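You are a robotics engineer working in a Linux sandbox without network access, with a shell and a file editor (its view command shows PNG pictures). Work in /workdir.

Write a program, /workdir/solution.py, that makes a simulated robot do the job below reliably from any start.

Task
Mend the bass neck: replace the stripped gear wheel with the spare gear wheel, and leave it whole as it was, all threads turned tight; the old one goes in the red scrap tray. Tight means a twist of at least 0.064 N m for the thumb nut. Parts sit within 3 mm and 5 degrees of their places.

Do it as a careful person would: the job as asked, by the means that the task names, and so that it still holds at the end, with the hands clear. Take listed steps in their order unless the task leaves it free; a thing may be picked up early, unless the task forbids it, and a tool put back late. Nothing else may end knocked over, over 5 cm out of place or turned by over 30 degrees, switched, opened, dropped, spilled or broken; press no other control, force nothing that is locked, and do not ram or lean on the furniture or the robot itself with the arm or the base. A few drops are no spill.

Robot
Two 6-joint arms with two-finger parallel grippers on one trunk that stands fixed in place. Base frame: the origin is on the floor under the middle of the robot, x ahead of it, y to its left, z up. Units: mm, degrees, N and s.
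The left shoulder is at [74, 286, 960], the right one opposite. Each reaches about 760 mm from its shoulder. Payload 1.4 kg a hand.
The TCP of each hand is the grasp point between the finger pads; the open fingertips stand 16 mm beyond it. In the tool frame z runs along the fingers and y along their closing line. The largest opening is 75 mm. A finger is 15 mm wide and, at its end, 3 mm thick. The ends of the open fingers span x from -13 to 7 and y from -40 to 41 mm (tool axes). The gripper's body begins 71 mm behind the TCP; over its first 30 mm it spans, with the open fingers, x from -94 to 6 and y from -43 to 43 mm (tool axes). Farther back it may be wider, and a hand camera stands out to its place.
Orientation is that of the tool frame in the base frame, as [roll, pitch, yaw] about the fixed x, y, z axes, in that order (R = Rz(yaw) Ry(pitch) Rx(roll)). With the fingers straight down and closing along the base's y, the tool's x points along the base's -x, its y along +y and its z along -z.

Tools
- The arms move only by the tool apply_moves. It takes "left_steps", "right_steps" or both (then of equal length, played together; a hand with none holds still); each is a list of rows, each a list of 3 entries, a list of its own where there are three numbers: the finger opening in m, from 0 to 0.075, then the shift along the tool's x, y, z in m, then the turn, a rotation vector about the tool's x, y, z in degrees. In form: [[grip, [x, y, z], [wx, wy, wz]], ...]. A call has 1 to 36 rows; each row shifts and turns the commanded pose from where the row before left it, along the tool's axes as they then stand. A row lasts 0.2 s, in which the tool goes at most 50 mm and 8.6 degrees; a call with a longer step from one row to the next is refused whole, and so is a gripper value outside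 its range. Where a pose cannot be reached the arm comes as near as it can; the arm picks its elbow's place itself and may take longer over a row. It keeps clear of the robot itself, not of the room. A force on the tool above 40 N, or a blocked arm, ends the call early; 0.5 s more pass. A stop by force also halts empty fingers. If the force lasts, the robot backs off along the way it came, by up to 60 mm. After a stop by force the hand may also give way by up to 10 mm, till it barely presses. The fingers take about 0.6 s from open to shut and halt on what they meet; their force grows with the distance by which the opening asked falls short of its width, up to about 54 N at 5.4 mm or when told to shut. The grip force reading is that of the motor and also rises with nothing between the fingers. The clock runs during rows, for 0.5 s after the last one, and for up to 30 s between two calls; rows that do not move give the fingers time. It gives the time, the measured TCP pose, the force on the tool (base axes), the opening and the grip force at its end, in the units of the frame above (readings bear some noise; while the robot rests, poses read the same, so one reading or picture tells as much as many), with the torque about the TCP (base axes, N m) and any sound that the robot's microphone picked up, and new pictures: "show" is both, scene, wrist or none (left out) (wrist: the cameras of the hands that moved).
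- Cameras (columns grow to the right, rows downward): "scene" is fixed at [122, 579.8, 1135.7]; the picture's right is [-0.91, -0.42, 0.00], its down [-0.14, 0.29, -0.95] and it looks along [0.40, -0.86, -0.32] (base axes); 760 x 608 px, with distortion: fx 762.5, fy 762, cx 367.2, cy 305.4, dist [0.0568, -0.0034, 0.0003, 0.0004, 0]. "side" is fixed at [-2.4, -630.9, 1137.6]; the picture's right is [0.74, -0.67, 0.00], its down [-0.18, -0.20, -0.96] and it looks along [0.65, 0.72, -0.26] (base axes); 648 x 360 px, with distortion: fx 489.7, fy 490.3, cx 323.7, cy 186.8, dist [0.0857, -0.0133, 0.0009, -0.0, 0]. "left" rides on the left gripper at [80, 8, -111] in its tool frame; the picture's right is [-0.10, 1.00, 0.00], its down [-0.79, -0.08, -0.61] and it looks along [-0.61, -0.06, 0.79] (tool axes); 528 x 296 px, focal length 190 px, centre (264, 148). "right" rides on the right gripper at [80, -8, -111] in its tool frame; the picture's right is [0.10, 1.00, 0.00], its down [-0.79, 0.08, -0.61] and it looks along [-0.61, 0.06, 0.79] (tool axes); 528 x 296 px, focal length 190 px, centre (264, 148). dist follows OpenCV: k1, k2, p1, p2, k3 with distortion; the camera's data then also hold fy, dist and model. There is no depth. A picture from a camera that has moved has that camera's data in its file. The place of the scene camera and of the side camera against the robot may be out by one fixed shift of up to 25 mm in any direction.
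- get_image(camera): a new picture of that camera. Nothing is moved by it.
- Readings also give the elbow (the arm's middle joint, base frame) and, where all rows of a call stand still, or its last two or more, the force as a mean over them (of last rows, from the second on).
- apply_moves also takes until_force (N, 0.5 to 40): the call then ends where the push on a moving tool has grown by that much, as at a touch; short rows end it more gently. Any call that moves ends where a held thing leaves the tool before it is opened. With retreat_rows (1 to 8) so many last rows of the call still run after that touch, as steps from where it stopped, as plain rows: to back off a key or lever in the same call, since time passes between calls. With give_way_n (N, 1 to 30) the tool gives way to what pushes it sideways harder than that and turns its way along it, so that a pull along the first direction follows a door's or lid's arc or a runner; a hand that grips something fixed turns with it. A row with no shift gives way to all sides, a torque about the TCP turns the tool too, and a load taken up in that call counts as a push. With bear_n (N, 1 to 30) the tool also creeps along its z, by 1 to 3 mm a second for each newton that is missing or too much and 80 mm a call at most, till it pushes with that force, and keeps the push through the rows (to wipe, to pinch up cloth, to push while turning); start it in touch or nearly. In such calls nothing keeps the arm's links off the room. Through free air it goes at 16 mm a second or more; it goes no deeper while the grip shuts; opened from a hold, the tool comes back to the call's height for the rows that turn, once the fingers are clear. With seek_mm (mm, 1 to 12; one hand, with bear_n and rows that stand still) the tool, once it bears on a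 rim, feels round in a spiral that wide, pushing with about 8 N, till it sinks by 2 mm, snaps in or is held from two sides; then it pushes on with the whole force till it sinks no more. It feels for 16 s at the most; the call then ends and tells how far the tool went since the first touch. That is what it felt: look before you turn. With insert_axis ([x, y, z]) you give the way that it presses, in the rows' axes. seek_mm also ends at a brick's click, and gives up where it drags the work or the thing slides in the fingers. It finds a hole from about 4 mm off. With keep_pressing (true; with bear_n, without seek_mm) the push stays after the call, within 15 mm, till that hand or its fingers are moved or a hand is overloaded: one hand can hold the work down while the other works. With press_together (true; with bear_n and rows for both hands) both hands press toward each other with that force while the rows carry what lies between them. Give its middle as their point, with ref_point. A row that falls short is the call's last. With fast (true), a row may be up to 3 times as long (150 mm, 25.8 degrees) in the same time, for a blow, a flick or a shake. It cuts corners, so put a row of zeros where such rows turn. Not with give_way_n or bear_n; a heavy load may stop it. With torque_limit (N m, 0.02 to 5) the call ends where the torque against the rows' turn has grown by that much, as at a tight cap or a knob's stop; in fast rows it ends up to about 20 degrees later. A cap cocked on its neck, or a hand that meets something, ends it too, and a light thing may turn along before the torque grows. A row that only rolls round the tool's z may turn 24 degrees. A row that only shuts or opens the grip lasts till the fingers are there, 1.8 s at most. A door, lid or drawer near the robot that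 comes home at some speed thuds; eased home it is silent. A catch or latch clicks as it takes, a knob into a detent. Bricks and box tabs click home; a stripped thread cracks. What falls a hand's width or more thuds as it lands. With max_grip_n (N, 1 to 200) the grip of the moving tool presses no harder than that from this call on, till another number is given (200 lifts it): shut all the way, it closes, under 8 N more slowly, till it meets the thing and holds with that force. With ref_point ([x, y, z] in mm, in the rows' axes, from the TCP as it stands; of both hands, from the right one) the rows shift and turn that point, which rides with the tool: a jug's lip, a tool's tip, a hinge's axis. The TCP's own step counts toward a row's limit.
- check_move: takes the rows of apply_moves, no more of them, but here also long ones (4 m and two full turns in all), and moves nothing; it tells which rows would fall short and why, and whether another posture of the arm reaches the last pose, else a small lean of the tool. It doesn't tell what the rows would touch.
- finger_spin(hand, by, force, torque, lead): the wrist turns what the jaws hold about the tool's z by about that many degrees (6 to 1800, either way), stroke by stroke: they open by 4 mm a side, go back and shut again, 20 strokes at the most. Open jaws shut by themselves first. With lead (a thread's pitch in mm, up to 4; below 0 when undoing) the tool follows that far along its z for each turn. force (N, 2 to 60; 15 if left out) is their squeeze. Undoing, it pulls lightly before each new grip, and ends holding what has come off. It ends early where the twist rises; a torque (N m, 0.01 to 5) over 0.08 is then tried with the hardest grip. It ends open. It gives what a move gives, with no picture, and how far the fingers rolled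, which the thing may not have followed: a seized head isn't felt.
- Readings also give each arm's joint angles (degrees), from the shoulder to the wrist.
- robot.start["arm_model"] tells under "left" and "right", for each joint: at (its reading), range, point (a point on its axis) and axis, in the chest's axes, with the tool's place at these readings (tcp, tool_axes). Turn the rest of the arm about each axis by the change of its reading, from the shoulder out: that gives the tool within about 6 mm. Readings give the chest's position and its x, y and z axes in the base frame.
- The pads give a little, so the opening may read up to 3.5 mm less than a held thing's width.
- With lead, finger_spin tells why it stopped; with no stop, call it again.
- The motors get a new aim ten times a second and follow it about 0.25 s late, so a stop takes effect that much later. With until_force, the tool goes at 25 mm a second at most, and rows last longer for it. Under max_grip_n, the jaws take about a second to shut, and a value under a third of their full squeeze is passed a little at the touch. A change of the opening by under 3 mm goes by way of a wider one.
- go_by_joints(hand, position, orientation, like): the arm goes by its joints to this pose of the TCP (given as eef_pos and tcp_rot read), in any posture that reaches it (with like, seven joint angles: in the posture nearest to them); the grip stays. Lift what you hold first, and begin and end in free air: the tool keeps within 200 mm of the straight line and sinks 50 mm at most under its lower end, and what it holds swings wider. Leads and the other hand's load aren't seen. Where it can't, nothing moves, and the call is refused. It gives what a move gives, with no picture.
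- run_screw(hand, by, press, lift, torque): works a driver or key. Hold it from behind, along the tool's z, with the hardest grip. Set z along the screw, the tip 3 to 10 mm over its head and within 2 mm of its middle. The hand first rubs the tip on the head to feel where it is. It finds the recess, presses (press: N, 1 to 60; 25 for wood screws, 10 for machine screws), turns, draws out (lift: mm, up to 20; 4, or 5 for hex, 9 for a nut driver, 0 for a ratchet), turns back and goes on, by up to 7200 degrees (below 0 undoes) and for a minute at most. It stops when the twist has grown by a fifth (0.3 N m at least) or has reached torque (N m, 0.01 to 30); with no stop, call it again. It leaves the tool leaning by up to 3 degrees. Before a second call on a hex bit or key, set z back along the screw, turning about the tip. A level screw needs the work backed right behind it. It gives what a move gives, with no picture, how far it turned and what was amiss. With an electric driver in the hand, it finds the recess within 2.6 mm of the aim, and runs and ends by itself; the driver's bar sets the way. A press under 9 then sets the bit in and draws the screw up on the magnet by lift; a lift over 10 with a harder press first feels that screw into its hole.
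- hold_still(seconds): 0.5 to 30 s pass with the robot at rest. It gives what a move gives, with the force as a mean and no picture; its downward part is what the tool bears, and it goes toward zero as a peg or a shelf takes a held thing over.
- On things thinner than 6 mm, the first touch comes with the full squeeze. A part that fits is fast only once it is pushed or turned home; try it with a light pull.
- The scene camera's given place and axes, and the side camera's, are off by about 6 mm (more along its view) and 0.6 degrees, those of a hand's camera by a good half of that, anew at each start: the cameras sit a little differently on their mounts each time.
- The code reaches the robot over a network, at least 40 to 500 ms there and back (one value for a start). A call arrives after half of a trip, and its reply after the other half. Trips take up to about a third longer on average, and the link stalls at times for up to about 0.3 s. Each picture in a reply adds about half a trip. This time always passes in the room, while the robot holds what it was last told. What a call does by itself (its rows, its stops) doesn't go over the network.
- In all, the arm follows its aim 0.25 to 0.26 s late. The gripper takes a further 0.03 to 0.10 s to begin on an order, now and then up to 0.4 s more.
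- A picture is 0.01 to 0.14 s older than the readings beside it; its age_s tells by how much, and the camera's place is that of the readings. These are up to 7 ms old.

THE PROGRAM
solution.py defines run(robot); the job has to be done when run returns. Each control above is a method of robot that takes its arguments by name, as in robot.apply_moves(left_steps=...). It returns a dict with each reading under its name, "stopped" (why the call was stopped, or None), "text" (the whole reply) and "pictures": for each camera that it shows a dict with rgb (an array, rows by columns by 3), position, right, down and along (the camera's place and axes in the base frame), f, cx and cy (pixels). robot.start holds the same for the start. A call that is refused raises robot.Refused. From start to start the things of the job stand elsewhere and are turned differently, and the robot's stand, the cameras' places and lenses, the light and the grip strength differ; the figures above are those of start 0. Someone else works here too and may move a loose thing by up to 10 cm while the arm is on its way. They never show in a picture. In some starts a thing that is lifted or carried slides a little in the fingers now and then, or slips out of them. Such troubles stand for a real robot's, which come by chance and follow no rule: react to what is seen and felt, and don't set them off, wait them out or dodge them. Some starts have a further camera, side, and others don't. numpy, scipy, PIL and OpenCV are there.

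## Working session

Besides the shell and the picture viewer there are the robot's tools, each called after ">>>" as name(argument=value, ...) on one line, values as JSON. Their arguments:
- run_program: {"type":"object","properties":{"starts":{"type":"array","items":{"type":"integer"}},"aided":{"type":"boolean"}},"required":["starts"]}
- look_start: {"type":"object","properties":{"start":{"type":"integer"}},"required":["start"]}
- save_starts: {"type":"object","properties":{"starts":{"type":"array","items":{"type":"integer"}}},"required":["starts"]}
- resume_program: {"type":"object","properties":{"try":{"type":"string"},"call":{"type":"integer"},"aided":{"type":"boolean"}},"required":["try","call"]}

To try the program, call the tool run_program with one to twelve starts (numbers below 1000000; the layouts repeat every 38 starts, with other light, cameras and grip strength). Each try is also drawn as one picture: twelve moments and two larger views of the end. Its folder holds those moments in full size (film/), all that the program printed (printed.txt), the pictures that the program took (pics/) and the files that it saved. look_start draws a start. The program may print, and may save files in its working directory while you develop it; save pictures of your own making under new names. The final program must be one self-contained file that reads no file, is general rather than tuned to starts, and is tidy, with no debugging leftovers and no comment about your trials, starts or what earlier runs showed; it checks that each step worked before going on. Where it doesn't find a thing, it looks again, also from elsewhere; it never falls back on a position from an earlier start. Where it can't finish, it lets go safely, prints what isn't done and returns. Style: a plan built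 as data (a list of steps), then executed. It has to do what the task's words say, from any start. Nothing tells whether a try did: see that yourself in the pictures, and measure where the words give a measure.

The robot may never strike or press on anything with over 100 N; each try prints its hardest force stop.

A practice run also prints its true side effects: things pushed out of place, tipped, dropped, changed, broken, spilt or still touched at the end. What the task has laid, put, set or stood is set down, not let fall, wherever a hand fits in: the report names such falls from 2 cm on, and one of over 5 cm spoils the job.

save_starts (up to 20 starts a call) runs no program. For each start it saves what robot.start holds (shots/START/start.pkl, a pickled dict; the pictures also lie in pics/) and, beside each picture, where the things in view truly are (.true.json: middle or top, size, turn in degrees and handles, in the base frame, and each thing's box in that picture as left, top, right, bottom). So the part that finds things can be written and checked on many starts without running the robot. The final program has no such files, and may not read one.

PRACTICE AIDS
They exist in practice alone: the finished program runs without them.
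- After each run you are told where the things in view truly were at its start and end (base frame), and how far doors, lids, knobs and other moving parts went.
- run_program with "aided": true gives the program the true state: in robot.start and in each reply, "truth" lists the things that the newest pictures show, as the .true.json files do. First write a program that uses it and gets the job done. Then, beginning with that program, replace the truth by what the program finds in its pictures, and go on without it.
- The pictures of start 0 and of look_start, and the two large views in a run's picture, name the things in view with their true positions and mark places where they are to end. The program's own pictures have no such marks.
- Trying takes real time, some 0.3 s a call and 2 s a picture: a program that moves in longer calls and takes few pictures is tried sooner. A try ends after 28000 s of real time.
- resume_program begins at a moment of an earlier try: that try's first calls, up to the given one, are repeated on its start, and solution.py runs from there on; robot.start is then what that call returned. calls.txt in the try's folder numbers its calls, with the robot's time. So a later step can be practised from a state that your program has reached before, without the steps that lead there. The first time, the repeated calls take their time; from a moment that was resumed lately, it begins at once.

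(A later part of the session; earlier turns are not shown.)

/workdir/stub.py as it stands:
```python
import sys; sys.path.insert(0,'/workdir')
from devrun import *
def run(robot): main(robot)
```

>>> run_program(starts=[160,161,162,163,164,165,166,167,168,169,170,171])

```text
start 160: the program ran to its end; ended at 982 s after 266 calls; force stops 0; side effects: none; picture: runs/030_start160/film.png
truly, at the start (base frame, mm): brass gear wheel middle [458.0, -114.0, 805.0], turned 135.0 degrees; nylon thrust washer middle [458.0, -114.0, 812.0], turned 135.0 degrees; brass gear wheel middle [496.0, -76.0, 805.0], turned 135.0 degrees; nylon thrust washer middle [496.0, -76.0, 812.0], turned 135.0 degrees; spare gear wheel middle [312.0, 2.0, 744.0], turned 60.0 degrees; nylon thrust washer middle [404.0, -61.0, 812.0], turned 135.0 degrees; brass gear wheel middle [443.0, -23.0, 805.0], turned 135.0 degrees; nylon thrust washer middle [443.0, -23.0, 812.0], turned 135.0 degrees; thumb nut middle [458.0, -114.0, 818.0], turned 135.0 degrees; thumb nut middle [496.0, -76.0, 818.0], turned 135.0 degrees; thumb nut middle [404.0, -61.0, 818.0], turned 135.0 degrees; thumb nut middle [443.0, -23.0, 818.0], turned 135.0 degrees; stripped gear wheel middle [404.0, -61.0, 805.0], turned 135.0 degrees; red scrap tray top [615.0, 76.0, 744.0], turned -30.0 degrees; red pole magnet middle [339.0, 144.0, 752.0], turned -45.0 degrees; blue pole magnet middle [371.0, 113.0, 752.0], turned -45.0 degrees
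truly, at the end (base frame, mm): brass gear wheel middle [458.0, -114.0, 805.0], turned 135.0 degrees; nylon thrust washer middle [458.0, -114.0, 812.0], turned 135.0 degrees; brass gear wheel middle [496.0, -76.0, 805.0], turned 135.0 degrees; nylon thrust washer middle [496.0, -76.0, 812.0], turned 135.0 degrees; spare gear wheel middle [404.0, -60.0, 805.0], turned -33.0 degrees; nylon thrust washer middle [404.0, -60.0, 812.0], turned 134.0 degrees; brass gear wheel middle [443.0, -23.0, 805.0], turned 135.0 degrees; nylon thrust washer middle [443.0, -23.0, 812.0], turned 135.0 degrees; thumb nut middle [458.0, -114.0, 818.0], turned 135.0 degrees; thumb nut middle [496.0, -76.0, 818.0], turned 135.0 degrees; thumb nut middle [404.0, -61.0, 818.0], turned 163.0 degrees; thumb nut middle [443.0, -22.0, 818.0], turned 135.0 degrees; stripped gear wheel middle [620.0, 76.0, 748.0], turned -94.0 degrees; red scrap tray top [615.0, 76.0, 744.0], turned -30.0 degrees; cream pickup cover middle [216.0, 194.0, 748.0], turned -45.0 degrees; red pickup coil middle [223.0, 378.0, 748.0], turned 45.0 degrees
done: find the tuner with the stripped gear wheel
done: find the spare gear wheel and the red tray
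done: take off the thumb nut
done: take off the washer
done: take off the stripped gear wheel
done: lay the stripped gear wheel in the red tray
done: put on the spare gear wheel
done: put on the washer
done: start the thumb nut
the thumb nut bears a twist of 0.44 N m
done: tighten the thumb nut
done: inspect the tuner
done: take the hands away

start 161: the program ran to its end; ended at 1102 s after 281 calls; force stops 1, the hardest at 40 N; side effects: none; picture: runs/030_start161/film.png
truly, at the start (base frame, mm): brass gear wheel middle [458.0, -114.0, 805.0], turned 135.0 degrees; nylon thrust washer middle [458.0, -114.0, 812.0], turned 135.0 degrees; brass gear wheel middle [496.0, -76.0, 805.0], turned 135.0 degrees; nylon thrust washer middle [496.0, -76.0, 812.0], turned 135.0 degrees; spare gear wheel middle [314.0, 33.0, 744.0], turned -135.0 degrees; nylon thrust washer middle [404.0, -61.0, 812.0], turned 135.0 degrees; brass gear wheel middle [443.0, -23.0, 805.0], turned 135.0 degrees; nylon thrust washer middle [443.0, -23.0, 812.0], turned 135.0 degrees; thumb nut middle [458.0, -114.0, 818.0], turned 135.0 degrees; thumb nut middle [496.0, -76.0, 818.0], turned 135.0 degrees; thumb nut middle [404.0, -61.0, 818.0], turned 135.0 degrees; thumb nut middle [443.0, -23.0, 818.0], turned 135.0 degrees; stripped gear wheel middle [404.0, -61.0, 805.0], turned 135.0 degrees; red scrap tray top [611.0, 58.0, 744.0], turned -79.0 degrees; red pole magnet middle [339.0, 144.0, 752.0], turned -45.0 degrees; blue pole magnet middle [371.0, 113.0, 752.0], turned -45.0 degrees
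truly, at the end (base frame, mm): brass gear wheel middle [457.0, -116.0, 805.0], turned 135.0 degrees; nylon thrust washer middle [457.0, -116.0, 812.0], turned 135.0 degrees; brass gear wheel middle [495.0, -78.0, 805.0], turned 135.0 degrees; nylon thrust washer middle [495.0, -78.0, 812.0], turned 135.0 degrees; spare gear wheel middle [403.0, -63.0, 805.0], turned 136.0 degrees; nylon thrust washer middle [403.0, -63.0, 812.0], turned 135.0 degrees; brass gear wheel middle [441.0, -24.0, 805.0], turned 135.0 degrees; nylon thrust washer middle [441.0, -24.0, 812.0], turned 135.0 degrees; thumb nut middle [457.0, -116.0, 818.0], turned 135.0 degrees; thumb nut middle [495.0, -78.0, 818.0], turned 135.0 degrees; thumb nut middle [403.0, -62.0, 818.0], turned 177.0 degrees; thumb nut middle [441.0, -24.0, 818.0], turned 135.0 degrees; stripped gear wheel middle [626.0, 56.0, 748.0], turned -123.0 degrees; red scrap tray top [611.0, 58.0, 744.0], turned -79.0 degrees; red pickup coil middle [223.0, 378.0, 748.0], turned 45.0 degrees; cream pickup cover middle [216.0, 194.0, 748.0], turned -45.0 degrees
done: find the tuner with the stripped gear wheel
done: find the spare gear wheel and the red tray
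done: take off the thumb nut
done: take off the washer
done: take off the stripped gear wheel
done: lay the stripped gear wheel in the red tray
trying to put on the spare gear wheel: the spare gear wheel has left the fingers
done: put on the spare gear wheel
done: put on the washer
trying to start the thumb nut: the right arm stopped: stopped in row 19 (right hand): the force on the tool passed its limit at 40 N (the readings are from after the stop); the commanded pose is now the measured one
done: start the thumb nut
the thumb nut bears a twist of 0.25 N m
done: tighten the thumb nut
done: inspect the tuner
done: take the hands away

start 162: the program ran to its end; ended at 1174 s after 301 calls; force stops 1, the hardest at 40 N; side effects: none; picture: runs/030_start162/film.png
truly, at the start (base frame, mm): brass gear wheel middle [458.0, -114.0, 805.0], turned 135.0 degrees; nylon thrust washer middle [458.0, -114.0, 812.0], turned 135.0 degrees; brass gear wheel middle [496.0, -76.0, 805.0], turned 135.0 degrees; nylon thrust washer middle [496.0, -76.0, 812.0], turned 135.0 degrees; spare gear wheel middle [305.0, 22.0, 744.0], turned 159.0 degrees; nylon thrust washer middle [404.0, -61.0, 812.0], turned 135.0 degrees; brass gear wheel middle [443.0, -23.0, 805.0], turned 135.0 degrees; nylon thrust washer middle [443.0, -23.0, 812.0], turned 135.0 degrees; thumb nut middle [458.0, -114.0, 818.0], turned 135.0 degrees; thumb nut middle [496.0, -76.0, 818.0], turned 135.0 degrees; thumb nut middle [404.0, -61.0, 818.0], turned 135.0 degrees; thumb nut middle [443.0, -23.0, 818.0], turned 135.0 degrees; stripped gear wheel middle [404.0, -61.0, 805.0], turned 135.0 degrees; red scrap tray top [616.0, 32.0, 744.0], turned -18.0 degrees; red pole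 magnet middle [339.0, 144.0, 752.0], turned -45.0 degrees; blue pole magnet middle [371.0, 113.0, 752.0], turned -45.0 degrees
truly, at the end (base frame, mm): brass gear wheel middle [458.0, -114.0, 805.0], turned 135.0 degrees; nylon thrust washer middle [458.0, -114.0, 812.0], turned 135.0 degrees; brass gear wheel middle [496.0, -76.0, 805.0], turned 135.0 degrees; nylon thrust washer middle [496.0, -76.0, 812.0], turned 135.0 degrees; spare gear wheel middle [404.0, -60.0, 805.0], turned 67.0 degrees; nylon thrust washer middle [404.0, -60.0, 812.0], turned -88.0 degrees; brass gear wheel middle [443.0, -22.0, 805.0], turned 135.0 degrees; nylon thrust washer middle [443.0, -22.0, 812.0], turned 135.0 degrees; thumb nut middle [458.0, -114.0, 818.0], turned 135.0 degrees; thumb nut middle [496.0, -76.0, 818.0], turned 135.0 degrees; thumb nut middle [404.0, -60.0, 818.0], turned -44.0 degrees; thumb nut middle [443.0, -22.0, 818.0], turned 135.0 degrees; stripped gear wheel middle [627.0, 32.0, 748.0], turned -23.0 degrees; red scrap tray top [616.0, 32.0, 744.0], turned -18.0 degrees; red pickup coil middle [223.0, 378.0, 748.0], turned 45.0 degrees; cream pickup cover middle [216.0, 194.0, 748.0], turned -45.0 degrees
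done: find the tuner with the stripped gear wheel
done: find the spare gear wheel and the red tray
done: take off the thumb nut
done: take off the washer
done: take off the stripped gear wheel
done: lay the stripped gear wheel in the red tray
done: put on the spare gear wheel
done: put on the washer
trying to start the thumb nut: the right arm stopped: stopped in row 18 (right hand): the force on the tool passed its limit at 40 N (the readings are from after the stop); the commanded pose is now the measured one
done: start the thumb nut
the thumb nut bears a twist of 0.23 N m
done: tighten the thumb nut
done: inspect the tuner
done: take the hands away

start 163: the program ran to its end; ended at 1079 s after 282 calls; force stops 0; side effects: none; picture: runs/030_start163/film.png
truly, at the start (base frame, mm): brass gear wheel middle [458.0, -114.0, 805.0], turned 135.0 degrees; nylon thrust washer middle [458.0, -114.0, 812.0], turned 135.0 degrees; brass gear wheel middle [496.0, -76.0, 805.0], turned 135.0 degrees; nylon thrust washer middle [496.0, -76.0, 812.0], turned 135.0 degrees; spare gear wheel middle [454.0, 107.0, 744.0], turned -49.0 degrees; nylon thrust washer middle [404.0, -61.0, 812.0], turned 135.0 degrees; brass gear wheel middle [443.0, -23.0, 805.0], turned 135.0 degrees; nylon thrust washer middle [443.0, -23.0, 812.0], turned 135.0 degrees; thumb nut middle [458.0, -114.0, 818.0], turned 135.0 degrees; thumb nut middle [496.0, -76.0, 818.0], turned 135.0 degrees; thumb nut middle [404.0, -61.0, 818.0], turned 135.0 degrees; thumb nut middle [443.0, -23.0, 818.0], turned 135.0 degrees; stripped gear wheel middle [404.0, -61.0, 805.0], turned 135.0 degrees; red scrap tray top [687.0, 67.0, 744.0], turned -8.0 degrees; red pole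 magnet middle [339.0, 144.0, 752.0], turned -45.0 degrees; blue pole magnet middle [371.0, 113.0, 752.0], turned -45.0 degrees
truly, at the end (base frame, mm): brass gear wheel middle [458.0, -115.0, 805.0], turned 135.0 degrees; nylon thrust washer middle [458.0, -115.0, 812.0], turned 135.0 degrees; brass gear wheel middle [496.0, -77.0, 805.0], turned 135.0 degrees; nylon thrust washer middle [496.0, -76.0, 812.0], turned 135.0 degrees; spare gear wheel middle [404.0, -61.0, 805.0], turned 147.0 degrees; nylon thrust washer middle [404.0, -61.0, 812.0], turned 124.0 degrees; brass gear wheel middle [442.0, -23.0, 805.0], turned 135.0 degrees; nylon thrust washer middle [442.0, -23.0, 812.0], turned 135.0 degrees; thumb nut middle [458.0, -115.0, 818.0], turned 135.0 degrees; thumb nut middle [496.0, -76.0, 818.0], turned 135.0 degrees; thumb nut middle [404.0, -61.0, 818.0], turned 164.0 degrees; thumb nut middle [443.0, -23.0, 818.0], turned 135.0 degrees; stripped gear wheel middle [696.0, 65.0, 748.0], turned -104.0 degrees; red scrap tray top [687.0, 67.0, 744.0], turned -8.0 degrees; cream pickup cover middle [216.0, 194.0, 748.0], turned -45.0 degrees; red pickup coil middle [223.0, 378.0, 748.0], turned 45.0 degrees
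done: find the tuner with the stripped gear wheel
done: find the spare gear wheel and the red tray
done: take off the thumb nut
done: take off the washer
done: take off the stripped gear wheel
done: lay the stripped gear wheel in the red tray
done: put on the spare gear wheel
done: put on the washer
done: start the thumb nut
the thumb nut bears a twist of 0.33 N m
done: tighten the thumb nut
done: inspect the tuner
done: take the hands away

start 164: the program ran to its end; ended at 1004 s after 271 calls; force stops 0; side effects: none; picture: runs/030_start164/film.png
truly, at the start (base frame, mm): brass gear wheel middle [458.0, -115.0, 805.0], turned 135.0 degrees; nylon thrust washer middle [458.0, -115.0, 812.0], turned 135.0 degrees; brass gear wheel middle [496.0, -76.0, 805.0], turned 135.0 degrees; nylon thrust washer middle [496.0, -76.0, 812.0], turned 135.0 degrees; spare gear wheel middle [297.0, 99.0, 744.0], turned -135.0 degrees; nylon thrust washer middle [404.0, -61.0, 812.0], turned 135.0 degrees; brass gear wheel middle [443.0, -23.0, 805.0], turned 135.0 degrees; nylon thrust washer middle [443.0, -23.0, 812.0], turned 135.0 degrees; thumb nut middle [458.0, -115.0, 818.0], turned 135.0 degrees; thumb nut middle [496.0, -76.0, 818.0], turned 135.0 degrees; thumb nut middle [404.0, -61.0, 818.0], turned 135.0 degrees; thumb nut middle [443.0, -23.0, 818.0], turned 135.0 degrees; stripped gear wheel middle [404.0, -61.0, 805.0], turned 135.0 degrees; red scrap tray top [629.0, 21.0, 744.0], turned -74.0 degrees; leaflet middle [473.0, 452.0, 873.0], turned -45.0 degrees; red pickup coil middle [223.0, 378.0, 748.0], turned 45.0 degrees
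truly, at the end (base frame, mm): brass gear wheel middle [458.0, -115.0, 805.0], turned 135.0 degrees; nylon thrust washer middle [458.0, -115.0, 812.0], turned 135.0 degrees; brass gear wheel middle [496.0, -77.0, 805.0], turned 135.0 degrees; nylon thrust washer middle [496.0, -76.0, 812.0], turned 135.0 degrees; spare gear wheel middle [404.0, -61.0, 805.0], turned 163.0 degrees; nylon thrust washer middle [404.0, -61.0, 812.0], turned 134.0 degrees; brass gear wheel middle [443.0, -23.0, 805.0], turned 135.0 degrees; nylon thrust washer middle [443.0, -23.0, 812.0], turned 135.0 degrees; thumb nut middle [458.0, -115.0, 818.0], turned 135.0 degrees; thumb nut middle [496.0, -76.0, 818.0], turned 135.0 degrees; thumb nut middle [404.0, -61.0, 818.0], turned 163.0 degrees; thumb nut middle [442.0, -23.0, 818.0], turned 135.0 degrees; stripped gear wheel middle [636.0, 23.0, 748.0], turned -77.0 degrees; red scrap tray top [629.0, 21.0, 744.0], turned -74.0 degrees; cream pickup cover middle [216.0, 194.0, 748.0], turned -45.0 degrees; black pickup cover middle [124.0, 286.0, 748.0], turned -45.0 degrees
done: find the tuner with the stripped gear wheel
done: find the spare gear wheel and the red tray
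done: take off the thumb nut
done: take off the washer
done: take off the stripped gear wheel
done: lay the stripped gear wheel in the red tray
done: put on the spare gear wheel
done: put on the washer
done: start the thumb nut
the thumb nut bears a twist of 0.27 N m
done: tighten the thumb nut
done: inspect the tuner
done: take the hands away

start 165: the program ran to its end; ended at 1001 s after 271 calls; force stops 0; side effects: none; picture: runs/030_start165/film.png
truly, at the start (base frame, mm): brass gear wheel middle [494.0, -150.0, 805.0], turned 135.0 degrees; nylon thrust washer middle [494.0, -150.0, 812.0], turned 135.0 degrees; brass gear wheel middle [532.0, -112.0, 805.0], turned 135.0 degrees; nylon thrust washer middle [532.0, -112.0, 812.0], turned 135.0 degrees; spare gear wheel middle [267.0, 66.0, 744.0], turned 109.0 degrees; nylon thrust washer middle [440.0, -96.0, 812.0], turned 135.0 degrees; brass gear wheel middle [478.0, -58.0, 805.0], turned 135.0 degrees; nylon thrust washer middle [478.0, -58.0, 812.0], turned 135.0 degrees; thumb nut middle [494.0, -150.0, 818.0], turned 135.0 degrees; thumb nut middle [532.0, -112.0, 818.0], turned 135.0 degrees; thumb nut middle [440.0, -96.0, 818.0], turned 135.0 degrees; thumb nut middle [478.0, -58.0, 818.0], turned 135.0 degrees; stripped gear wheel middle [440.0, -96.0, 805.0], turned 135.0 degrees; red scrap tray top [694.0, 7.0, 744.0], turned -69.0 degrees; red pole magnet middle [375.0, 109.0, 752.0], turned -45.0 degrees; cream pickup cover middle [251.0, 159.0, 748.0], turned -45.0 degrees
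truly, at the end (base frame, mm): brass gear wheel middle [494.0, -150.0, 805.0], turned 135.0 degrees; nylon thrust washer middle [494.0, -150.0, 812.0], turned 135.0 degrees; brass gear wheel middle [532.0, -112.0, 805.0], turned 135.0 degrees; nylon thrust washer middle [532.0, -112.0, 812.0], turned 135.0 degrees; spare gear wheel middle [440.0, -96.0, 805.0], turned 17.0 degrees; nylon thrust washer middle [440.0, -96.0, 812.0], turned 133.0 degrees; brass gear wheel middle [478.0, -58.0, 805.0], turned 135.0 degrees; nylon thrust washer middle [478.0, -58.0, 812.0], turned 135.0 degrees; thumb nut middle [494.0, -150.0, 818.0], turned 135.0 degrees; thumb nut middle [532.0, -112.0, 818.0], turned 135.0 degrees; thumb nut middle [440.0, -96.0, 818.0], turned 150.0 degrees; thumb nut middle [478.0, -58.0, 818.0], turned 135.0 degrees; stripped gear wheel middle [708.0, 4.0, 748.0], turned -152.0 degrees; red scrap tray top [694.0, 7.0, 744.0], turned -69.0 degrees; red pickup coil middle [258.0, 343.0, 748.0], turned 45.0 degrees; cream pickup cover middle [251.0, 159.0, 748.0], turned -45.0 degrees
done: find the tuner with the stripped gear wheel
done: find the spare gear wheel and the red tray
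done: take off the thumb nut
done: take off the washer
done: take off the stripped gear wheel
done: lay the stripped gear wheel in the red tray
done: put on the spare gear wheel
done: put on the washer
done: start the thumb nut
the thumb nut bears a twist of 0.27 N m
done: tighten the thumb nut
done: inspect the tuner
done: take the hands away

start 166: the program ran to its end; ended at 946 s after 263 calls; force stops 0; side effects: none; picture: runs/030_start166/film.png
truly, at the start (base frame, mm): brass gear wheel middle [458.0, -114.0, 805.0], turned 135.0 degrees; nylon thrust washer middle [458.0, -114.0, 812.0], turned 135.0 degrees; brass gear wheel middle [496.0, -76.0, 805.0], turned 135.0 degrees; nylon thrust washer middle [496.0, -76.0, 812.0], turned 135.0 degrees; spare gear wheel middle [298.0, 37.0, 744.0], turned 12.0 degrees; nylon thrust washer middle [404.0, -61.0, 812.0], turned 135.0 degrees; brass gear wheel middle [443.0, -23.0, 805.0], turned 135.0 degrees; nylon thrust washer middle [443.0, -23.0, 812.0], turned 135.0 degrees; thumb nut middle [458.0, -114.0, 818.0], turned 135.0 degrees; thumb nut middle [496.0, -76.0, 818.0], turned 135.0 degrees; thumb nut middle [404.0, -61.0, 818.0], turned 135.0 degrees; thumb nut middle [443.0, -23.0, 818.0], turned 135.0 degrees; stripped gear wheel middle [404.0, -61.0, 805.0], turned 135.0 degrees; red scrap tray top [656.0, 78.0, 744.0], turned -21.0 degrees; red pole magnet middle [339.0, 144.0, 752.0], turned -45.0 degrees; blue pole magnet middle [371.0, 113.0, 752.0], turned -45.0 degrees
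truly, at the end (base frame, mm): brass gear wheel middle [458.0, -115.0, 805.0], turned 135.0 degrees; nylon thrust washer middle [458.0, -115.0, 812.0], turned 135.0 degrees; brass gear wheel middle [496.0, -77.0, 805.0], turned 135.0 degrees; nylon thrust washer middle [496.0, -77.0, 812.0], turned 135.0 degrees; spare gear wheel middle [404.0, -61.0, 805.0], turned -83.0 degrees; nylon thrust washer middle [404.0, -61.0, 812.0], turned 134.0 degrees; brass gear wheel middle [442.0, -23.0, 805.0], turned 135.0 degrees; nylon thrust washer middle [442.0, -23.0, 812.0], turned 135.0 degrees; thumb nut middle [458.0, -115.0, 818.0], turned 135.0 degrees; thumb nut middle [496.0, -77.0, 818.0], turned 135.0 degrees; thumb nut middle [404.0, -61.0, 818.0], turned 169.0 degrees; thumb nut middle [442.0, -23.0, 818.0], turned 135.0 degrees; stripped gear wheel middle [666.0, 75.0, 748.0], turned -160.0 degrees; red scrap tray top [656.0, 78.0, 744.0], turned -21.0 degrees; red pickup coil middle [223.0, 378.0, 748.0], turned 45.0 degrees; black pickup cover middle [124.0, 286.0, 748.0], turned -45.0 degrees
done: find the tuner with the stripped gear wheel
done: find the spare gear wheel and the red tray
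done: take off the thumb nut
done: take off the washer
done: take off the stripped gear wheel
done: lay the stripped gear wheel in the red tray
done: put on the spare gear wheel
done: put on the washer
done: start the thumb nut
the thumb nut bears a twist of 0.21 N m
done: tighten the thumb nut
done: inspect the tuner
done: take the hands away

start 167: the program ran to its end; ended at 962 s after 263 calls; force stops 0; side effects: none; picture: runs/030_start167/film.png
truly, at the start (base frame, mm): brass gear wheel middle [458.0, -115.0, 805.0], turned 135.0 degrees; nylon thrust washer middle [458.0, -115.0, 812.0], turned 135.0 degrees; brass gear wheel middle [496.0, -76.0, 805.0], turned 135.0 degrees; nylon thrust washer middle [496.0, -76.0, 812.0], turned 135.0 degrees; spare gear wheel middle [306.0, 33.0, 744.0], turned 42.0 degrees; nylon thrust washer middle [404.0, -61.0, 812.0], turned 135.0 degrees; brass gear wheel middle [443.0, -23.0, 805.0], turned 135.0 degrees; nylon thrust washer middle [443.0, -23.0, 812.0], turned 135.0 degrees; thumb nut middle [458.0, -115.0, 818.0], turned 135.0 degrees; thumb nut middle [496.0, -76.0, 818.0], turned 135.0 degrees; thumb nut middle [404.0, -61.0, 818.0], turned 135.0 degrees; thumb nut middle [443.0, -23.0, 818.0], turned 135.0 degrees; stripped gear wheel middle [404.0, -61.0, 805.0], turned 135.0 degrees; red scrap tray top [665.0, 47.0, 744.0], turned -39.0 degrees; red pole magnet middle [339.0, 144.0, 752.0], turned -45.0 degrees; blue pole magnet middle [371.0, 113.0, 752.0], turned -45.0 degrees
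truly, at the end (base frame, mm): brass gear wheel middle [458.0, -115.0, 805.0], turned 135.0 degrees; nylon thrust washer middle [458.0, -114.0, 812.0], turned 135.0 degrees; brass gear wheel middle [496.0, -77.0, 805.0], turned 135.0 degrees; nylon thrust washer middle [496.0, -76.0, 812.0], turned 135.0 degrees; spare gear wheel middle [405.0, -61.0, 805.0], turned -66.0 degrees; nylon thrust washer middle [404.0, -60.0, 812.0], turned 134.0 degrees; brass gear wheel middle [442.0, -23.0, 805.0], turned 135.0 degrees; nylon thrust washer middle [442.0, -23.0, 812.0], turned 135.0 degrees; thumb nut middle [458.0, -114.0, 818.0], turned 135.0 degrees; thumb nut middle [496.0, -76.0, 818.0], turned 135.0 degrees; thumb nut middle [404.0, -61.0, 818.0], turned -178.0 degrees; thumb nut middle [443.0, -23.0, 818.0], turned 135.0 degrees; stripped gear wheel middle [676.0, 40.0, 748.0], turned -147.0 degrees; red scrap tray top [664.0, 48.0, 744.0], turned -39.0 degrees; red pickup coil middle [223.0, 378.0, 748.0], turned 45.0 degrees; black pickup cover middle [124.0, 286.0, 748.0], turned -45.0 degrees
done: find the tuner with the stripped gear wheel
done: find the spare gear wheel and the red tray
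done: take off the thumb nut
done: take off the washer
done: take off the stripped gear wheel
done: lay the stripped gear wheel in the red tray
done: put on the spare gear wheel
done: put on the washer
done: start the thumb nut
the thumb nut bears a twist of 0.21 N m
done: tighten the thumb nut
done: inspect the tuner
done: take the hands away

start 168: the program ran to its end; ended at 957 s after 271 calls; force stops 0; side effects: none; picture: runs/030_start168/film.png
truly, at the start (base frame, mm): brass gear wheel middle [458.0, -115.0, 805.0], turned 135.0 degrees; nylon thrust washer middle [458.0, -115.0, 812.0], turned 135.0 degrees; brass gear wheel middle [496.0, -76.0, 805.0], turned 135.0 degrees; nylon thrust washer middle [496.0, -76.0, 812.0], turned 135.0 degrees; spare gear wheel middle [274.0, 62.0, 744.0], turned -159.0 degrees; nylon thrust washer middle [404.0, -61.0, 812.0], turned 135.0 degrees; brass gear wheel middle [443.0, -23.0, 805.0], turned 135.0 degrees; nylon thrust washer middle [443.0, -23.0, 812.0], turned 135.0 degrees; thumb nut middle [458.0, -115.0, 818.0], turned 135.0 degrees; thumb nut middle [496.0, -76.0, 818.0], turned 135.0 degrees; thumb nut middle [404.0, -61.0, 818.0], turned 135.0 degrees; thumb nut middle [443.0, -23.0, 818.0], turned 135.0 degrees; stripped gear wheel middle [404.0, -61.0, 805.0], turned 135.0 degrees; red scrap tray top [575.0, 100.0, 744.0], turned -51.0 degrees; red pole magnet middle [339.0, 144.0, 752.0], turned -45.0 degrees; blue pole magnet middle [371.0, 113.0, 752.0], turned -45.0 degrees
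truly, at the end (base frame, mm): brass gear wheel middle [458.0, -114.0, 805.0], turned 135.0 degrees; nylon thrust washer middle [458.0, -114.0, 812.0], turned 135.0 degrees; brass gear wheel middle [496.0, -77.0, 805.0], turned 135.0 degrees; nylon thrust washer middle [496.0, -76.0, 812.0], turned 135.0 degrees; spare gear wheel middle [404.0, -61.0, 805.0], turned 101.0 degrees; nylon thrust washer middle [404.0, -61.0, 812.0], turned 134.0 degrees; brass gear wheel middle [442.0, -23.0, 805.0], turned 135.0 degrees; nylon thrust washer middle [443.0, -23.0, 812.0], turned 135.0 degrees; thumb nut middle [458.0, -115.0, 818.0], turned 135.0 degrees; thumb nut middle [496.0, -76.0, 818.0], turned 135.0 degrees; thumb nut middle [404.0, -61.0, 818.0], turned 150.0 degrees; thumb nut middle [442.0, -23.0, 818.0], turned 135.0 degrees; stripped gear wheel middle [581.0, 98.0, 748.0], turned 167.0 degrees; red scrap tray top [575.0, 100.0, 744.0], turned -51.0 degrees; red pickup coil middle [223.0, 378.0, 748.0], turned 45.0 degrees; cream pickup cover middle [216.0, 194.0, 748.0], turned -45.0 degrees
done: find the tuner with the stripped gear wheel
done: find the spare gear wheel and the red tray
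done: take off the thumb nut
done: take off the washer
done: take off the stripped gear wheel
done: lay the stripped gear wheel in the red tray
done: put on the spare gear wheel
done: put on the washer
done: start the thumb nut
the thumb nut bears a twist of 0.29 N m
done: tighten the thumb nut
done: inspect the tuner
done: take the hands away

start 169: the program ran to its end; ended at 1194 s after 297 calls; force stops 0; side effects: none; picture: runs/030_start169/film.png
truly, at the start (base frame, mm): brass gear wheel middle [458.0, -114.0, 805.0], turned 135.0 degrees; nylon thrust washer middle [458.0, -114.0, 812.0], turned 135.0 degrees; brass gear wheel middle [496.0, -76.0, 805.0], turned 135.0 degrees; nylon thrust washer middle [496.0, -76.0, 812.0], turned 135.0 degrees; spare gear wheel middle [560.0, -2.0, 744.0], turned -79.0 degrees; nylon thrust washer middle [404.0, -61.0, 812.0], turned 135.0 degrees; brass gear wheel middle [443.0, -23.0, 805.0], turned 135.0 degrees; nylon thrust washer middle [443.0, -23.0, 812.0], turned 135.0 degrees; thumb nut middle [458.0, -114.0, 818.0], turned 135.0 degrees; thumb nut middle [496.0, -76.0, 818.0], turned 135.0 degrees; thumb nut middle [404.0, -61.0, 818.0], turned 135.0 degrees; thumb nut middle [443.0, -23.0, 818.0], turned 135.0 degrees; stripped gear wheel middle [404.0, -61.0, 805.0], turned 135.0 degrees; red scrap tray top [602.0, 133.0, 744.0], turned -43.0 degrees; red pole magnet middle [339.0, 144.0, 752.0], turned -45.0 degrees; blue pole magnet middle [371.0, 113.0, 752.0], turned -45.0 degrees
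truly, at the end (base frame, mm): brass gear wheel middle [458.0, -114.0, 805.0], turned 135.0 degrees; nylon thrust washer middle [458.0, -114.0, 812.0], turned 135.0 degrees; brass gear wheel middle [496.0, -76.0, 805.0], turned 135.0 degrees; nylon thrust washer middle [496.0, -76.0, 812.0], turned 135.0 degrees; spare gear wheel middle [404.0, -60.0, 805.0], turned -115.0 degrees; nylon thrust washer middle [404.0, -61.0, 812.0], turned 128.0 degrees; brass gear wheel middle [442.0, -22.0, 805.0], turned 135.0 degrees; nylon thrust washer middle [442.0, -22.0, 812.0], turned 135.0 degrees; thumb nut middle [458.0, -114.0, 818.0], turned 135.0 degrees; thumb nut middle [496.0, -76.0, 818.0], turned 135.0 degrees; thumb nut middle [404.0, -61.0, 818.0], turned 173.0 degrees; thumb nut middle [442.0, -22.0, 818.0], turned 135.0 degrees; stripped gear wheel middle [609.0, 133.0, 748.0], turned -113.0 degrees; red scrap tray top [601.0, 133.0, 744.0], turned -43.0 degrees; cream pickup cover middle [216.0, 194.0, 748.0], turned -45.0 degrees; black pickup cover middle [124.0, 286.0, 748.0], turned -45.0 degrees
done: find the tuner with the stripped gear wheel
done: find the spare gear wheel and the red tray
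done: take off the thumb nut
done: take off the washer
done: take off the stripped gear wheel
done: lay the stripped gear wheel in the red tray
done: put on the spare gear wheel
done: put on the washer
done: start the thumb nut
the thumb nut bears a twist of 0.20 N m
done: tighten the thumb nut
done: inspect the tuner
done: take the hands away

start 170: the program ran to its end; ended at 926 s after 262 calls; force stops 0; side effects: none; picture: runs/030_start170/film.png
truly, at the start (base frame, mm): brass gear wheel middle [458.0, -114.0, 805.0], turned 135.0 degrees; nylon thrust washer middle [458.0, -114.0, 812.0], turned 135.0 degrees; brass gear wheel middle [496.0, -76.0, 805.0], turned 135.0 degrees; nylon thrust washer middle [496.0, -76.0, 812.0], turned 135.0 degrees; spare gear wheel middle [289.0, 82.0, 744.0], turned 57.0 degrees; nylon thrust washer middle [404.0, -61.0, 812.0], turned 135.0 degrees; brass gear wheel middle [443.0, -23.0, 805.0], turned 135.0 degrees; nylon thrust washer middle [443.0, -23.0, 812.0], turned 135.0 degrees; thumb nut middle [458.0, -114.0, 818.0], turned 135.0 degrees; thumb nut middle [496.0, -76.0, 818.0], turned 135.0 degrees; thumb nut middle [404.0, -61.0, 818.0], turned 135.0 degrees; thumb nut middle [443.0, -23.0, 818.0], turned 135.0 degrees; stripped gear wheel middle [404.0, -61.0, 805.0], turned 135.0 degrees; red scrap tray top [608.0, 130.0, 744.0], turned -14.0 degrees; blue pole magnet middle [371.0, 113.0, 752.0], turned -45.0 degrees; red pole magnet middle [339.0, 144.0, 752.0], turned -45.0 degrees
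truly, at the end (base frame, mm): brass gear wheel middle [458.0, -115.0, 805.0], turned 135.0 degrees; nylon thrust washer middle [458.0, -115.0, 812.0], turned 135.0 degrees; brass gear wheel middle [496.0, -77.0, 805.0], turned 135.0 degrees; nylon thrust washer middle [496.0, -77.0, 812.0], turned 135.0 degrees; spare gear wheel middle [404.0, -61.0, 805.0], turned -12.0 degrees; nylon thrust washer middle [404.0, -62.0, 812.0], turned 127.0 degrees; brass gear wheel middle [442.0, -23.0, 805.0], turned 135.0 degrees; nylon thrust washer middle [442.0, -23.0, 812.0], turned 135.0 degrees; thumb nut middle [458.0, -115.0, 818.0], turned 135.0 degrees; thumb nut middle [496.0, -77.0, 818.0], turned 135.0 degrees; thumb nut middle [404.0, -61.0, 818.0], turned 151.0 degrees; thumb nut middle [442.0, -23.0, 818.0], turned 135.0 degrees; stripped gear wheel middle [616.0, 131.0, 748.0], turned -43.0 degrees; red scrap tray top [608.0, 130.0, 744.0], turned -14.0 degrees; red pickup coil middle [223.0, 378.0, 748.0], turned 45.0 degrees; cream pickup cover middle [216.0, 194.0, 748.0], turned -45.0 degrees
done: find the tuner with the stripped gear wheel
done: find the spare gear wheel and the red tray
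done: take off the thumb nut
done: take off the washer
done: take off the stripped gear wheel
done: lay the stripped gear wheel in the red tray
done: put on the spare gear wheel
done: put on the washer
done: start the thumb nut
the thumb nut bears a twist of 0.24 N m
done: tighten the thumb nut
done: inspect the tuner
done: take the hands away

start 171: the program ran to its end; ended at 1010 s after 279 calls; force stops 0; side effects: none; picture: runs/030_start171/film.png
truly, at the start (base frame, mm): brass gear wheel middle [458.0, -114.0, 805.0], turned 135.0 degrees; nylon thrust washer middle [458.0, -114.0, 812.0], turned 135.0 degrees; brass gear wheel middle [496.0, -76.0, 805.0], turned 135.0 degrees; nylon thrust washer middle [496.0, -76.0, 812.0], turned 135.0 degrees; spare gear wheel middle [631.0, -46.0, 744.0], turned -49.0 degrees; nylon thrust washer middle [404.0, -61.0, 812.0], turned 135.0 degrees; brass gear wheel middle [443.0, -23.0, 805.0], turned 135.0 degrees; nylon thrust washer middle [443.0, -23.0, 812.0], turned 135.0 degrees; thumb nut middle [458.0, -114.0, 818.0], turned 135.0 degrees; thumb nut middle [496.0, -76.0, 818.0], turned 135.0 degrees; thumb nut middle [404.0, -61.0, 818.0], turned 135.0 degrees; thumb nut middle [443.0, -23.0, 818.0], turned 135.0 degrees; stripped gear wheel middle [404.0, -61.0, 805.0], turned 135.0 degrees; red scrap tray top [670.0, 79.0, 744.0], turned -41.0 degrees; red pole magnet middle [339.0, 144.0, 752.0], turned -45.0 degrees; blue pole magnet middle [371.0, 113.0, 752.0], turned -45.0 degrees
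truly, at the end (base frame, mm): brass gear wheel middle [458.0, -115.0, 805.0], turned 135.0 degrees; nylon thrust washer middle [458.0, -115.0, 812.0], turned 135.0 degrees; brass gear wheel middle [496.0, -77.0, 805.0], turned 135.0 degrees; nylon thrust washer middle [496.0, -77.0, 812.0], turned 135.0 degrees; spare gear wheel middle [404.0, -61.0, 805.0], turned 178.0 degrees; nylon thrust washer middle [404.0, -61.0, 812.0], turned 132.0 degrees; brass gear wheel middle [442.0, -23.0, 805.0], turned 135.0 degrees; nylon thrust washer middle [442.0, -23.0, 812.0], turned 135.0 degrees; thumb nut middle [458.0, -115.0, 818.0], turned 135.0 degrees; thumb nut middle [496.0, -77.0, 818.0], turned 135.0 degrees; thumb nut middle [404.0, -61.0, 818.0], turned 167.0 degrees; thumb nut middle [442.0, -23.0, 818.0], turned 135.0 degrees; stripped gear wheel middle [676.0, 75.0, 748.0], turned -99.0 degrees; red scrap tray top [670.0, 79.0, 744.0], turned -42.0 degrees; red pickup coil middle [223.0, 378.0, 748.0], turned 45.0 degrees; cream pickup cover middle [216.0, 194.0, 748.0], turned -45.0 degrees
done: find the tuner with the stripped gear wheel
done: find the spare gear wheel and the red tray
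done: take off the thumb nut
done: take off the washer
done: take off the stripped gear wheel
done: lay the stripped gear wheel in the red tray
done: put on the spare gear wheel
done: put on the washer
done: start the thumb nut
the thumb nut bears a twist of 0.27 N m
done: tighten the thumb nut
done: inspect the tuner
done: take the hands away
```

```bash
cd /workdir; cp solution.py good_v3.py; ls runs/030_start161 runs/030_start161/film; grep -n -i "stop" runs/030_start161/calls.txt | head; sed -n '160,250p' runs/030_start161/calls.txt | cut -c1-220
```

```text
runs/030_start161:
calls.txt
film
film.png
pics
printed.txt
solution.py

runs/030_start161/film:
00_0s.png
01_52s.png
02_82s.png
03_134s.png
04_183s.png
05_266s.png
06_340s.png
07_483s.png
08_604s.png
09_833s.png
10_979s.png
11_1102s.png
160 624.8 s apply_moves
161 626.5 s apply_moves
162 628.8 s apply_moves
163 630.5 s apply_moves
164 632.9 s apply_moves
165 636.6 s apply_moves
166 641.7 s apply_moves
167 648.2 s apply_moves
168 649.9 s apply_moves
169 652.2 s apply_moves
170 654.7 s apply_moves
171 661.6 s apply_moves
172 665.9 s apply_moves
173 669.8 s apply_moves
174 674.0 s apply_moves
175 678.3 s apply_moves
176 679.8 s apply_moves
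177 681.9 s apply_moves
178 688.5 s apply_moves
179 693.0 s apply_moves
180 694.8 s apply_moves
181 699.6 s apply_moves
182 704.7 s apply_moves
183 711.1 s apply_moves
184 712.8 s apply_moves
185 715.1 s apply_moves
186 717.7 s apply_moves
187 722.4 s apply_moves
188 726.7 s apply_moves
189 730.6 s apply_moves
190 734.7 s apply_moves
191 738.0 s apply_moves
192 739.5 s apply_moves
193 741.4 s apply_moves
194 745.1 s apply_moves
195 749.4 s apply_moves
196 751.3 s apply_moves
197 756.2 s apply_moves
198 761.1 s apply_moves
199 765.9 s apply_moves
200 769.2 s apply_moves
201 773.8 s apply_moves
202 778.8 s apply_moves
203 785.1 s apply_moves
204 786.9 s apply_moves
205 789.2 s apply_moves
206 791.8 s apply_moves
207 797.7 s apply_moves
208 802.1 s apply_moves
209 806.0 s apply_moves
210 809.7 s apply_moves
211 816.2 s apply_moves
212 820.0 s apply_moves
213 821.3 s apply_moves
214 822.8 s apply_moves
215 829.1 s apply_moves
216 832.8 s apply_moves
217 836.7 s apply_moves
218 839.4 s apply_moves
219 847.4 s apply_moves
220 849.3 s apply_moves
221 855.8 s apply_moves
222 859.5 s apply_moves
223 862.2 s apply_moves
224 870.2 s apply_moves
225 871.7 s apply_moves
226 878.0 s apply_moves
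227 881.7 s apply_moves
228 884.2 s apply_moves
229 891.7 s apply_moves
230 893.2 s apply_moves
231 899.7 s apply_moves
232 903.4 s apply_moves
233 905.9 s apply_moves
234 914.6 s apply_moves
235 916.0 s apply_moves
236 922.4 s apply_moves
237 926.1 s apply_moves
238 928.6 s apply_moves
239 935.7 s apply_moves
240 937.2 s apply_moves
241 943.8 s apply_moves
242 947.5 s apply_moves
243 950.0 s apply_moves
244 957.9 s apply_moves
245 959.5 s apply_moves
246 965.7 s apply_moves
247 969.5 s apply_moves
248 972.2 s apply_moves
249 979.2 s apply_moves
250 980.7 s apply_moves
```

```bash
cd /workdir; cat dev.py; cat t11.py
```

```text
import glob,pickle,os,numpy as np
np.set_printoptions(precision=2,suppress=True,linewidth=200,formatter={'float':lambda x:'%.2f'%x})
def load(g,src=None):
    for f in sorted(glob.glob((src or os.environ.get('SRC','/workdir/src'))+'/*.py')): exec(compile(open(f).read(),f,'exec'),g)
def extra(o): return ' | '.join(l for l in o['text'].split('\n') if l and not l.startswith(('left_','right_','chest','clock','right joints','left joints')))
def tru(o,name,near=None):
    T=[t for t in o.get('truth',[]) if t['name']==name]
    if near is not None: T=sorted(T,key=lambda t:np.linalg.norm(np.array(t['centre'])-near))[:1]
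    return [(t['centre'],t['tilt'],t['yaw']) for t in T]
def t6(R):
    tcp,_,A,P=R.chain.links(R.joints)
    return float(A[5]@(np.array(R.reply[R.side+'_torque'])+np.cross(tcp-P[5],R.force)/1000))
import cv2,copy
def _pack(o):
    o=dict(o)
    for k in('scene','left','right','side'): o.pop(k,None)
    o['pictures']={c:dict(p,rgb=cv2.imencode('.png',p['rgb'])[1]) for c,p in o.get('pictures',{}).items()}
    return o
def _unpack(o):
    o=dict(o); o['pictures']={c:dict(p,rgb=cv2.imdecode(p['rgb'],1)) for c,p in o['pictures'].items()}
    return o
def readlog(run):
    out=[]
    with open(f'/workdir/runs/{run}/log.pkl','rb') as f:
        while True:
            try: out.append(pickle.load(f))
            except EOFError: return out
class EndOfLog(BaseException): pass
class _Refused(Exception): pass
class Rec:
    """records calls; replays the first n calls of an earlier run"""
    def __init__(s,robot,run=None,n=10**9):
        s.robot=robot; s.old=readlog(run)[:n+1] if run else []; s.n=0
        s.Refused=robot.Refused if robot else _Refused
        s.f=open('log.pkl','wb') if robot else None
        e=s.old[0] if s.old else ('start',{},_pack(robot.start))
        s.start=_unpack(e[2]); s.put(e); s.last=s.start; s.truth=s.start.get('truth')
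    def put(s,e):
        if s.f: pickle.dump(e,s.f); s.f.flush()
    @property
    def live(s): return s.n>=len(s.old)
    def __getattr__(s,name):
        if name.startswith('_'): raise AttributeError(name)
        def call(**kw):
            s.n+=1
            if s.n<len(s.old):
                e=s.old[s.n]
                if e[0]!=name: print('REPLAY MISMATCH',s.n,e[0],name); raise EndOfLog
                o=_unpack(e[2])
            elif s.robot is None: raise EndOfLog
            else: o=getattr(s.robot,name)(**kw); e=(name,kw,_pack(o))
            s.put(e); s.last=o; s.truth=o.get('truth',s.truth); return o
        return call
from dev import *
from dev import _unpack
import sys
L=readlog(sys.argv[1]); ims=[]
for n in map(int,sys.argv[3:]):
    n=next(k for k in range(n,len(L)) if L[k][2]['pictures']); o=_unpack(L[n][2]); p=list(o['pictures'].values())[0]['rgb']
    x0,y0,x1,y1,s=map(int,sys.argv[2].split(','))
    im=cv2.resize(p[y0:y1,x0:x1],None,fx=s,fy=s,interpolation=cv2.INTER_CUBIC)
    cv2.putText(im,str(n),(5,20),0,0.7,(255,255,0),2); ims.append(im)
cols=max(1,1600//ims[0].shape[1])
while len(ims)%cols and len(ims)>cols: ims.append(ims[0]*0)
cv2.imwrite('tmp/m.png',np.vstack([np.hstack(ims[i:i+cols]) for i in range(0,len(ims),cols)])[...,::-1])
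```

```bash
cd /workdir; ls runs/030_start161/pics | grep png | tr '\n' ' ' | cut -c1-3000; cp stub.py solution.py
```

```text
000_left.png 000_right.png 000_scene.png 000_side.png 002_right.png 004_right.png 008_right.png 011_right.png 012_right.png 014_right.png 016_left.png 021_left.png 022_left.png 024_left.png 026_left.png 030_right.png 032_right.png 033_right.png 043_right.png 052_right.png 061_right.png 070_right.png 071_right.png 080_right.png 088_right.png 097_right.png 105_right.png 113_right.png 122_right.png 123_right.png 124_right.png 125_right.png 133_right.png 141_right.png 147_right.png 148_right.png 149_right.png 150_right.png 155_right.png 160_right.png 161_right.png 163_right.png 164_right.png 168_right.png 174_right.png 177_left.png 179_left.png 180_left.png 182_left.png 184_left.png 185_left.png 191_left.png 192_left.png 196_right.png 197_right.png 198_right.png 200_right.png 202_right.png 205_right.png 207_right.png 208_right.png 210_right.png 212_right.png 213_right.png 214_right.png 215_right.png 220_right.png 221_right.png 223_right.png 224_right.png 225_right.png 228_right.png 230_right.png 231_right.png 232_right.png 233_right.png 237_right.png 238_right.png 241_right.png 242_right.png 243_right.png 245_right.png 246_right.png 247_right.png 249_right.png 252_right.png 253_right.png 254_right.png 255_right.png 261_right.png 263_right.png 268_right.png 274_right.png 279_right.png 284_right.png 290_right.png 295_right.png 301_right.png 306_right.png 307_right.png 313_right.png 318_right.png 322_right.png 328_right.png 330_right.png 
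```

>>> run_program(starts=[161,162], aided=true)

```text
start 161: the program ran to its end; ended at 1088 s after 272 calls; force stops 0; side effects: none; picture: runs/031_start161/film.png
truly, at the start (base frame, mm): brass gear wheel middle [458.0, -114.0, 805.0], turned 135.0 degrees; nylon thrust washer middle [458.0, -114.0, 812.0], turned 135.0 degrees; brass gear wheel middle [496.0, -76.0, 805.0], turned 135.0 degrees; nylon thrust washer middle [496.0, -76.0, 812.0], turned 135.0 degrees; spare gear wheel middle [314.0, 33.0, 744.0], turned -135.0 degrees; nylon thrust washer middle [404.0, -61.0, 812.0], turned 135.0 degrees; brass gear wheel middle [443.0, -23.0, 805.0], turned 135.0 degrees; nylon thrust washer middle [443.0, -23.0, 812.0], turned 135.0 degrees; thumb nut middle [458.0, -114.0, 818.0], turned 135.0 degrees; thumb nut middle [496.0, -76.0, 818.0], turned 135.0 degrees; thumb nut middle [404.0, -61.0, 818.0], turned 135.0 degrees; thumb nut middle [443.0, -23.0, 818.0], turned 135.0 degrees; stripped gear wheel middle [404.0, -61.0, 805.0], turned 135.0 degrees; red scrap tray top [611.0, 58.0, 744.0], turned -79.0 degrees; red pole magnet middle [339.0, 144.0, 752.0], turned -45.0 degrees; blue pole magnet middle [371.0, 113.0, 752.0], turned -45.0 degrees
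truly, at the end (base frame, mm): brass gear wheel middle [457.0, -115.0, 805.0], turned 135.0 degrees; nylon thrust washer middle [457.0, -116.0, 812.0], turned 135.0 degrees; brass gear wheel middle [496.0, -77.0, 805.0], turned 135.0 degrees; nylon thrust washer middle [496.0, -77.0, 812.0], turned 135.0 degrees; spare gear wheel middle [404.0, -61.0, 805.0], turned 134.0 degrees; nylon thrust washer middle [404.0, -62.0, 812.0], turned 135.0 degrees; brass gear wheel middle [442.0, -23.0, 805.0], turned 135.0 degrees; nylon thrust washer middle [442.0, -23.0, 812.0], turned 138.0 degrees; thumb nut middle [457.0, -115.0, 818.0], turned 135.0 degrees; thumb nut middle [496.0, -77.0, 818.0], turned 135.0 degrees; thumb nut middle [404.0, -62.0, 818.0], turned 111.0 degrees; thumb nut middle [442.0, -23.0, 818.0], turned 135.0 degrees; stripped gear wheel middle [622.0, 58.0, 748.0], turned -152.0 degrees; red scrap tray top [611.0, 58.0, 744.0], turned -79.0 degrees; red pickup coil middle [223.0, 378.0, 748.0], turned 45.0 degrees; cream pickup cover middle [216.0, 194.0, 748.0], turned -45.0 degrees
#266 the thumb nut bears a twist of 0.50 N m

start 162: the program ran to its end; ended at 1107 s after 284 calls; force stops 0; side effects: none; picture: runs/031_start162/film.png
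truly, at the start (base frame, mm): brass gear wheel middle [458.0, -114.0, 805.0], turned 135.0 degrees; nylon thrust washer middle [458.0, -114.0, 812.0], turned 135.0 degrees; brass gear wheel middle [496.0, -76.0, 805.0], turned 135.0 degrees; nylon thrust washer middle [496.0, -76.0, 812.0], turned 135.0 degrees; spare gear wheel middle [305.0, 22.0, 744.0], turned 159.0 degrees; nylon thrust washer middle [404.0, -61.0, 812.0], turned 135.0 degrees; brass gear wheel middle [443.0, -23.0, 805.0], turned 135.0 degrees; nylon thrust washer middle [443.0, -23.0, 812.0], turned 135.0 degrees; thumb nut middle [458.0, -114.0, 818.0], turned 135.0 degrees; thumb nut middle [496.0, -76.0, 818.0], turned 135.0 degrees; thumb nut middle [404.0, -61.0, 818.0], turned 135.0 degrees; thumb nut middle [443.0, -23.0, 818.0], turned 135.0 degrees; stripped gear wheel middle [404.0, -61.0, 805.0], turned 135.0 degrees; red scrap tray top [616.0, 32.0, 744.0], turned -18.0 degrees; red pole magnet middle [339.0, 144.0, 752.0], turned -45.0 degrees; blue pole magnet middle [371.0, 113.0, 752.0], turned -45.0 degrees
truly, at the end (base frame, mm): brass gear wheel middle [458.0, -114.0, 805.0], turned 135.0 degrees; nylon thrust washer middle [458.0, -114.0, 812.0], turned 135.0 degrees; brass gear wheel middle [496.0, -76.0, 805.0], turned 135.0 degrees; nylon thrust washer middle [496.0, -76.0, 812.0], turned 135.0 degrees; spare gear wheel middle [404.0, -60.0, 805.0], turned 68.0 degrees; nylon thrust washer middle [404.0, -60.0, 812.0], turned -172.0 degrees; brass gear wheel middle [442.0, -22.0, 805.0], turned 135.0 degrees; nylon thrust washer middle [442.0, -22.0, 812.0], turned 135.0 degrees; thumb nut middle [458.0, -114.0, 818.0], turned 135.0 degrees; thumb nut middle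 [496.0, -76.0, 818.0], turned 135.0 degrees; thumb nut middle [404.0, -60.0, 818.0], turned 162.0 degrees; thumb nut middle [442.0, -22.0, 818.0], turned 135.0 degrees; stripped gear wheel middle [624.0, 35.0, 748.0], turned -74.0 degrees; red scrap tray top [616.0, 32.0, 744.0], turned -18.0 degrees; red pickup coil middle [223.0, 378.0, 748.0], turned 45.0 degrees; cream pickup cover middle [216.0, 194.0, 748.0], turned -45.0 degrees
#179 trying to put on the washer: the washer sits badly in the fingers
#278 the thumb nut bears a twist of 0.37 N m
```

```bash
cd /workdir; cp good_v3.py solution.py; ls runs/030_start162/pics | grep png | tr '\n' ' ' | cut -c1100-3000; echo; cat runs/030_start161/pics/255_right.json; cat > t36.py <<'E'
import sys,cv2,numpy as np
run=sys.argv[1]; x0,y0,x1,y1,s=map(int,sys.argv[2].split(',')); ims=[]
for n in sys.argv[3:]:
    import glob
    p=cv2.imread(glob.glob(f'runs/{run}/pics/{int(n):03d}_*.png')[0])
    im=cv2.resize(p[y0:y1,x0:x1],None,fx=s,fy=s,interpolation=cv2.INTER_CUBIC)
    cv2.putText(im,str(n),(5,20),0,0.7,(0,255,255),2); ims.append(im)
cols=max(1,1600//ims[0].shape[1])
while len(ims)%cols and len(ims)>cols: ims.append(ims[0]*0)
cv2.imwrite('tmp/m.png',np.vstack([np.hstack(ims[i:i+cols]) for i in range(0,len(ims),cols)]))
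E
python t36.py 030_start161 200,90,330,220,3 245 246 247 249 252 253 254 255 261 263 268 274; sed -n '196,216p' runs/030_start161/calls.txt
```

```text
t.png 242_right.png 244_right.png 245_right.png 246_right.png 248_right.png 250_right.png 253_left.png 254_left.png 255_left.png 260_left.png 267_right.png 268_right.png 269_right.png 272_right.png 274_right.png 275_right.png 276_right.png 277_right.png 278_right.png 279_right.png 286_right.png 291_right.png 296_right.png 297_right.png 303_right.png 304_right.png 309_right.png 315_right.png 320_right.png 325_right.png 331_right.png 336_right.png 342_right.png 346_right.png 351_right.png 352_right.png 

{"position": [460.5, -126.1, 947.9], "right": [-0.7874, -0.6145, 0.0496], "down": [-0.4711, 0.6515, 0.5946], "along": [-0.3976, 0.4449, -0.8025], "f": 190.5, "cx": 264.0, "cy": 148.0, "age_s": 0.051}196 751.3 s apply_moves
197 756.2 s apply_moves
198 761.1 s apply_moves
199 765.9 s apply_moves
200 769.2 s apply_moves
201 773.8 s apply_moves
202 778.8 s apply_moves
203 785.1 s apply_moves
204 786.9 s apply_moves
205 789.2 s apply_moves
206 791.8 s apply_moves
207 797.7 s apply_moves
208 802.1 s apply_moves
209 806.0 s apply_moves
210 809.7 s apply_moves
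211 816.2 s apply_moves
212 820.0 s apply_moves
213 821.3 s apply_moves
214 822.8 s apply_moves
215 829.1 s apply_moves
216 832.8 s apply_moves
```

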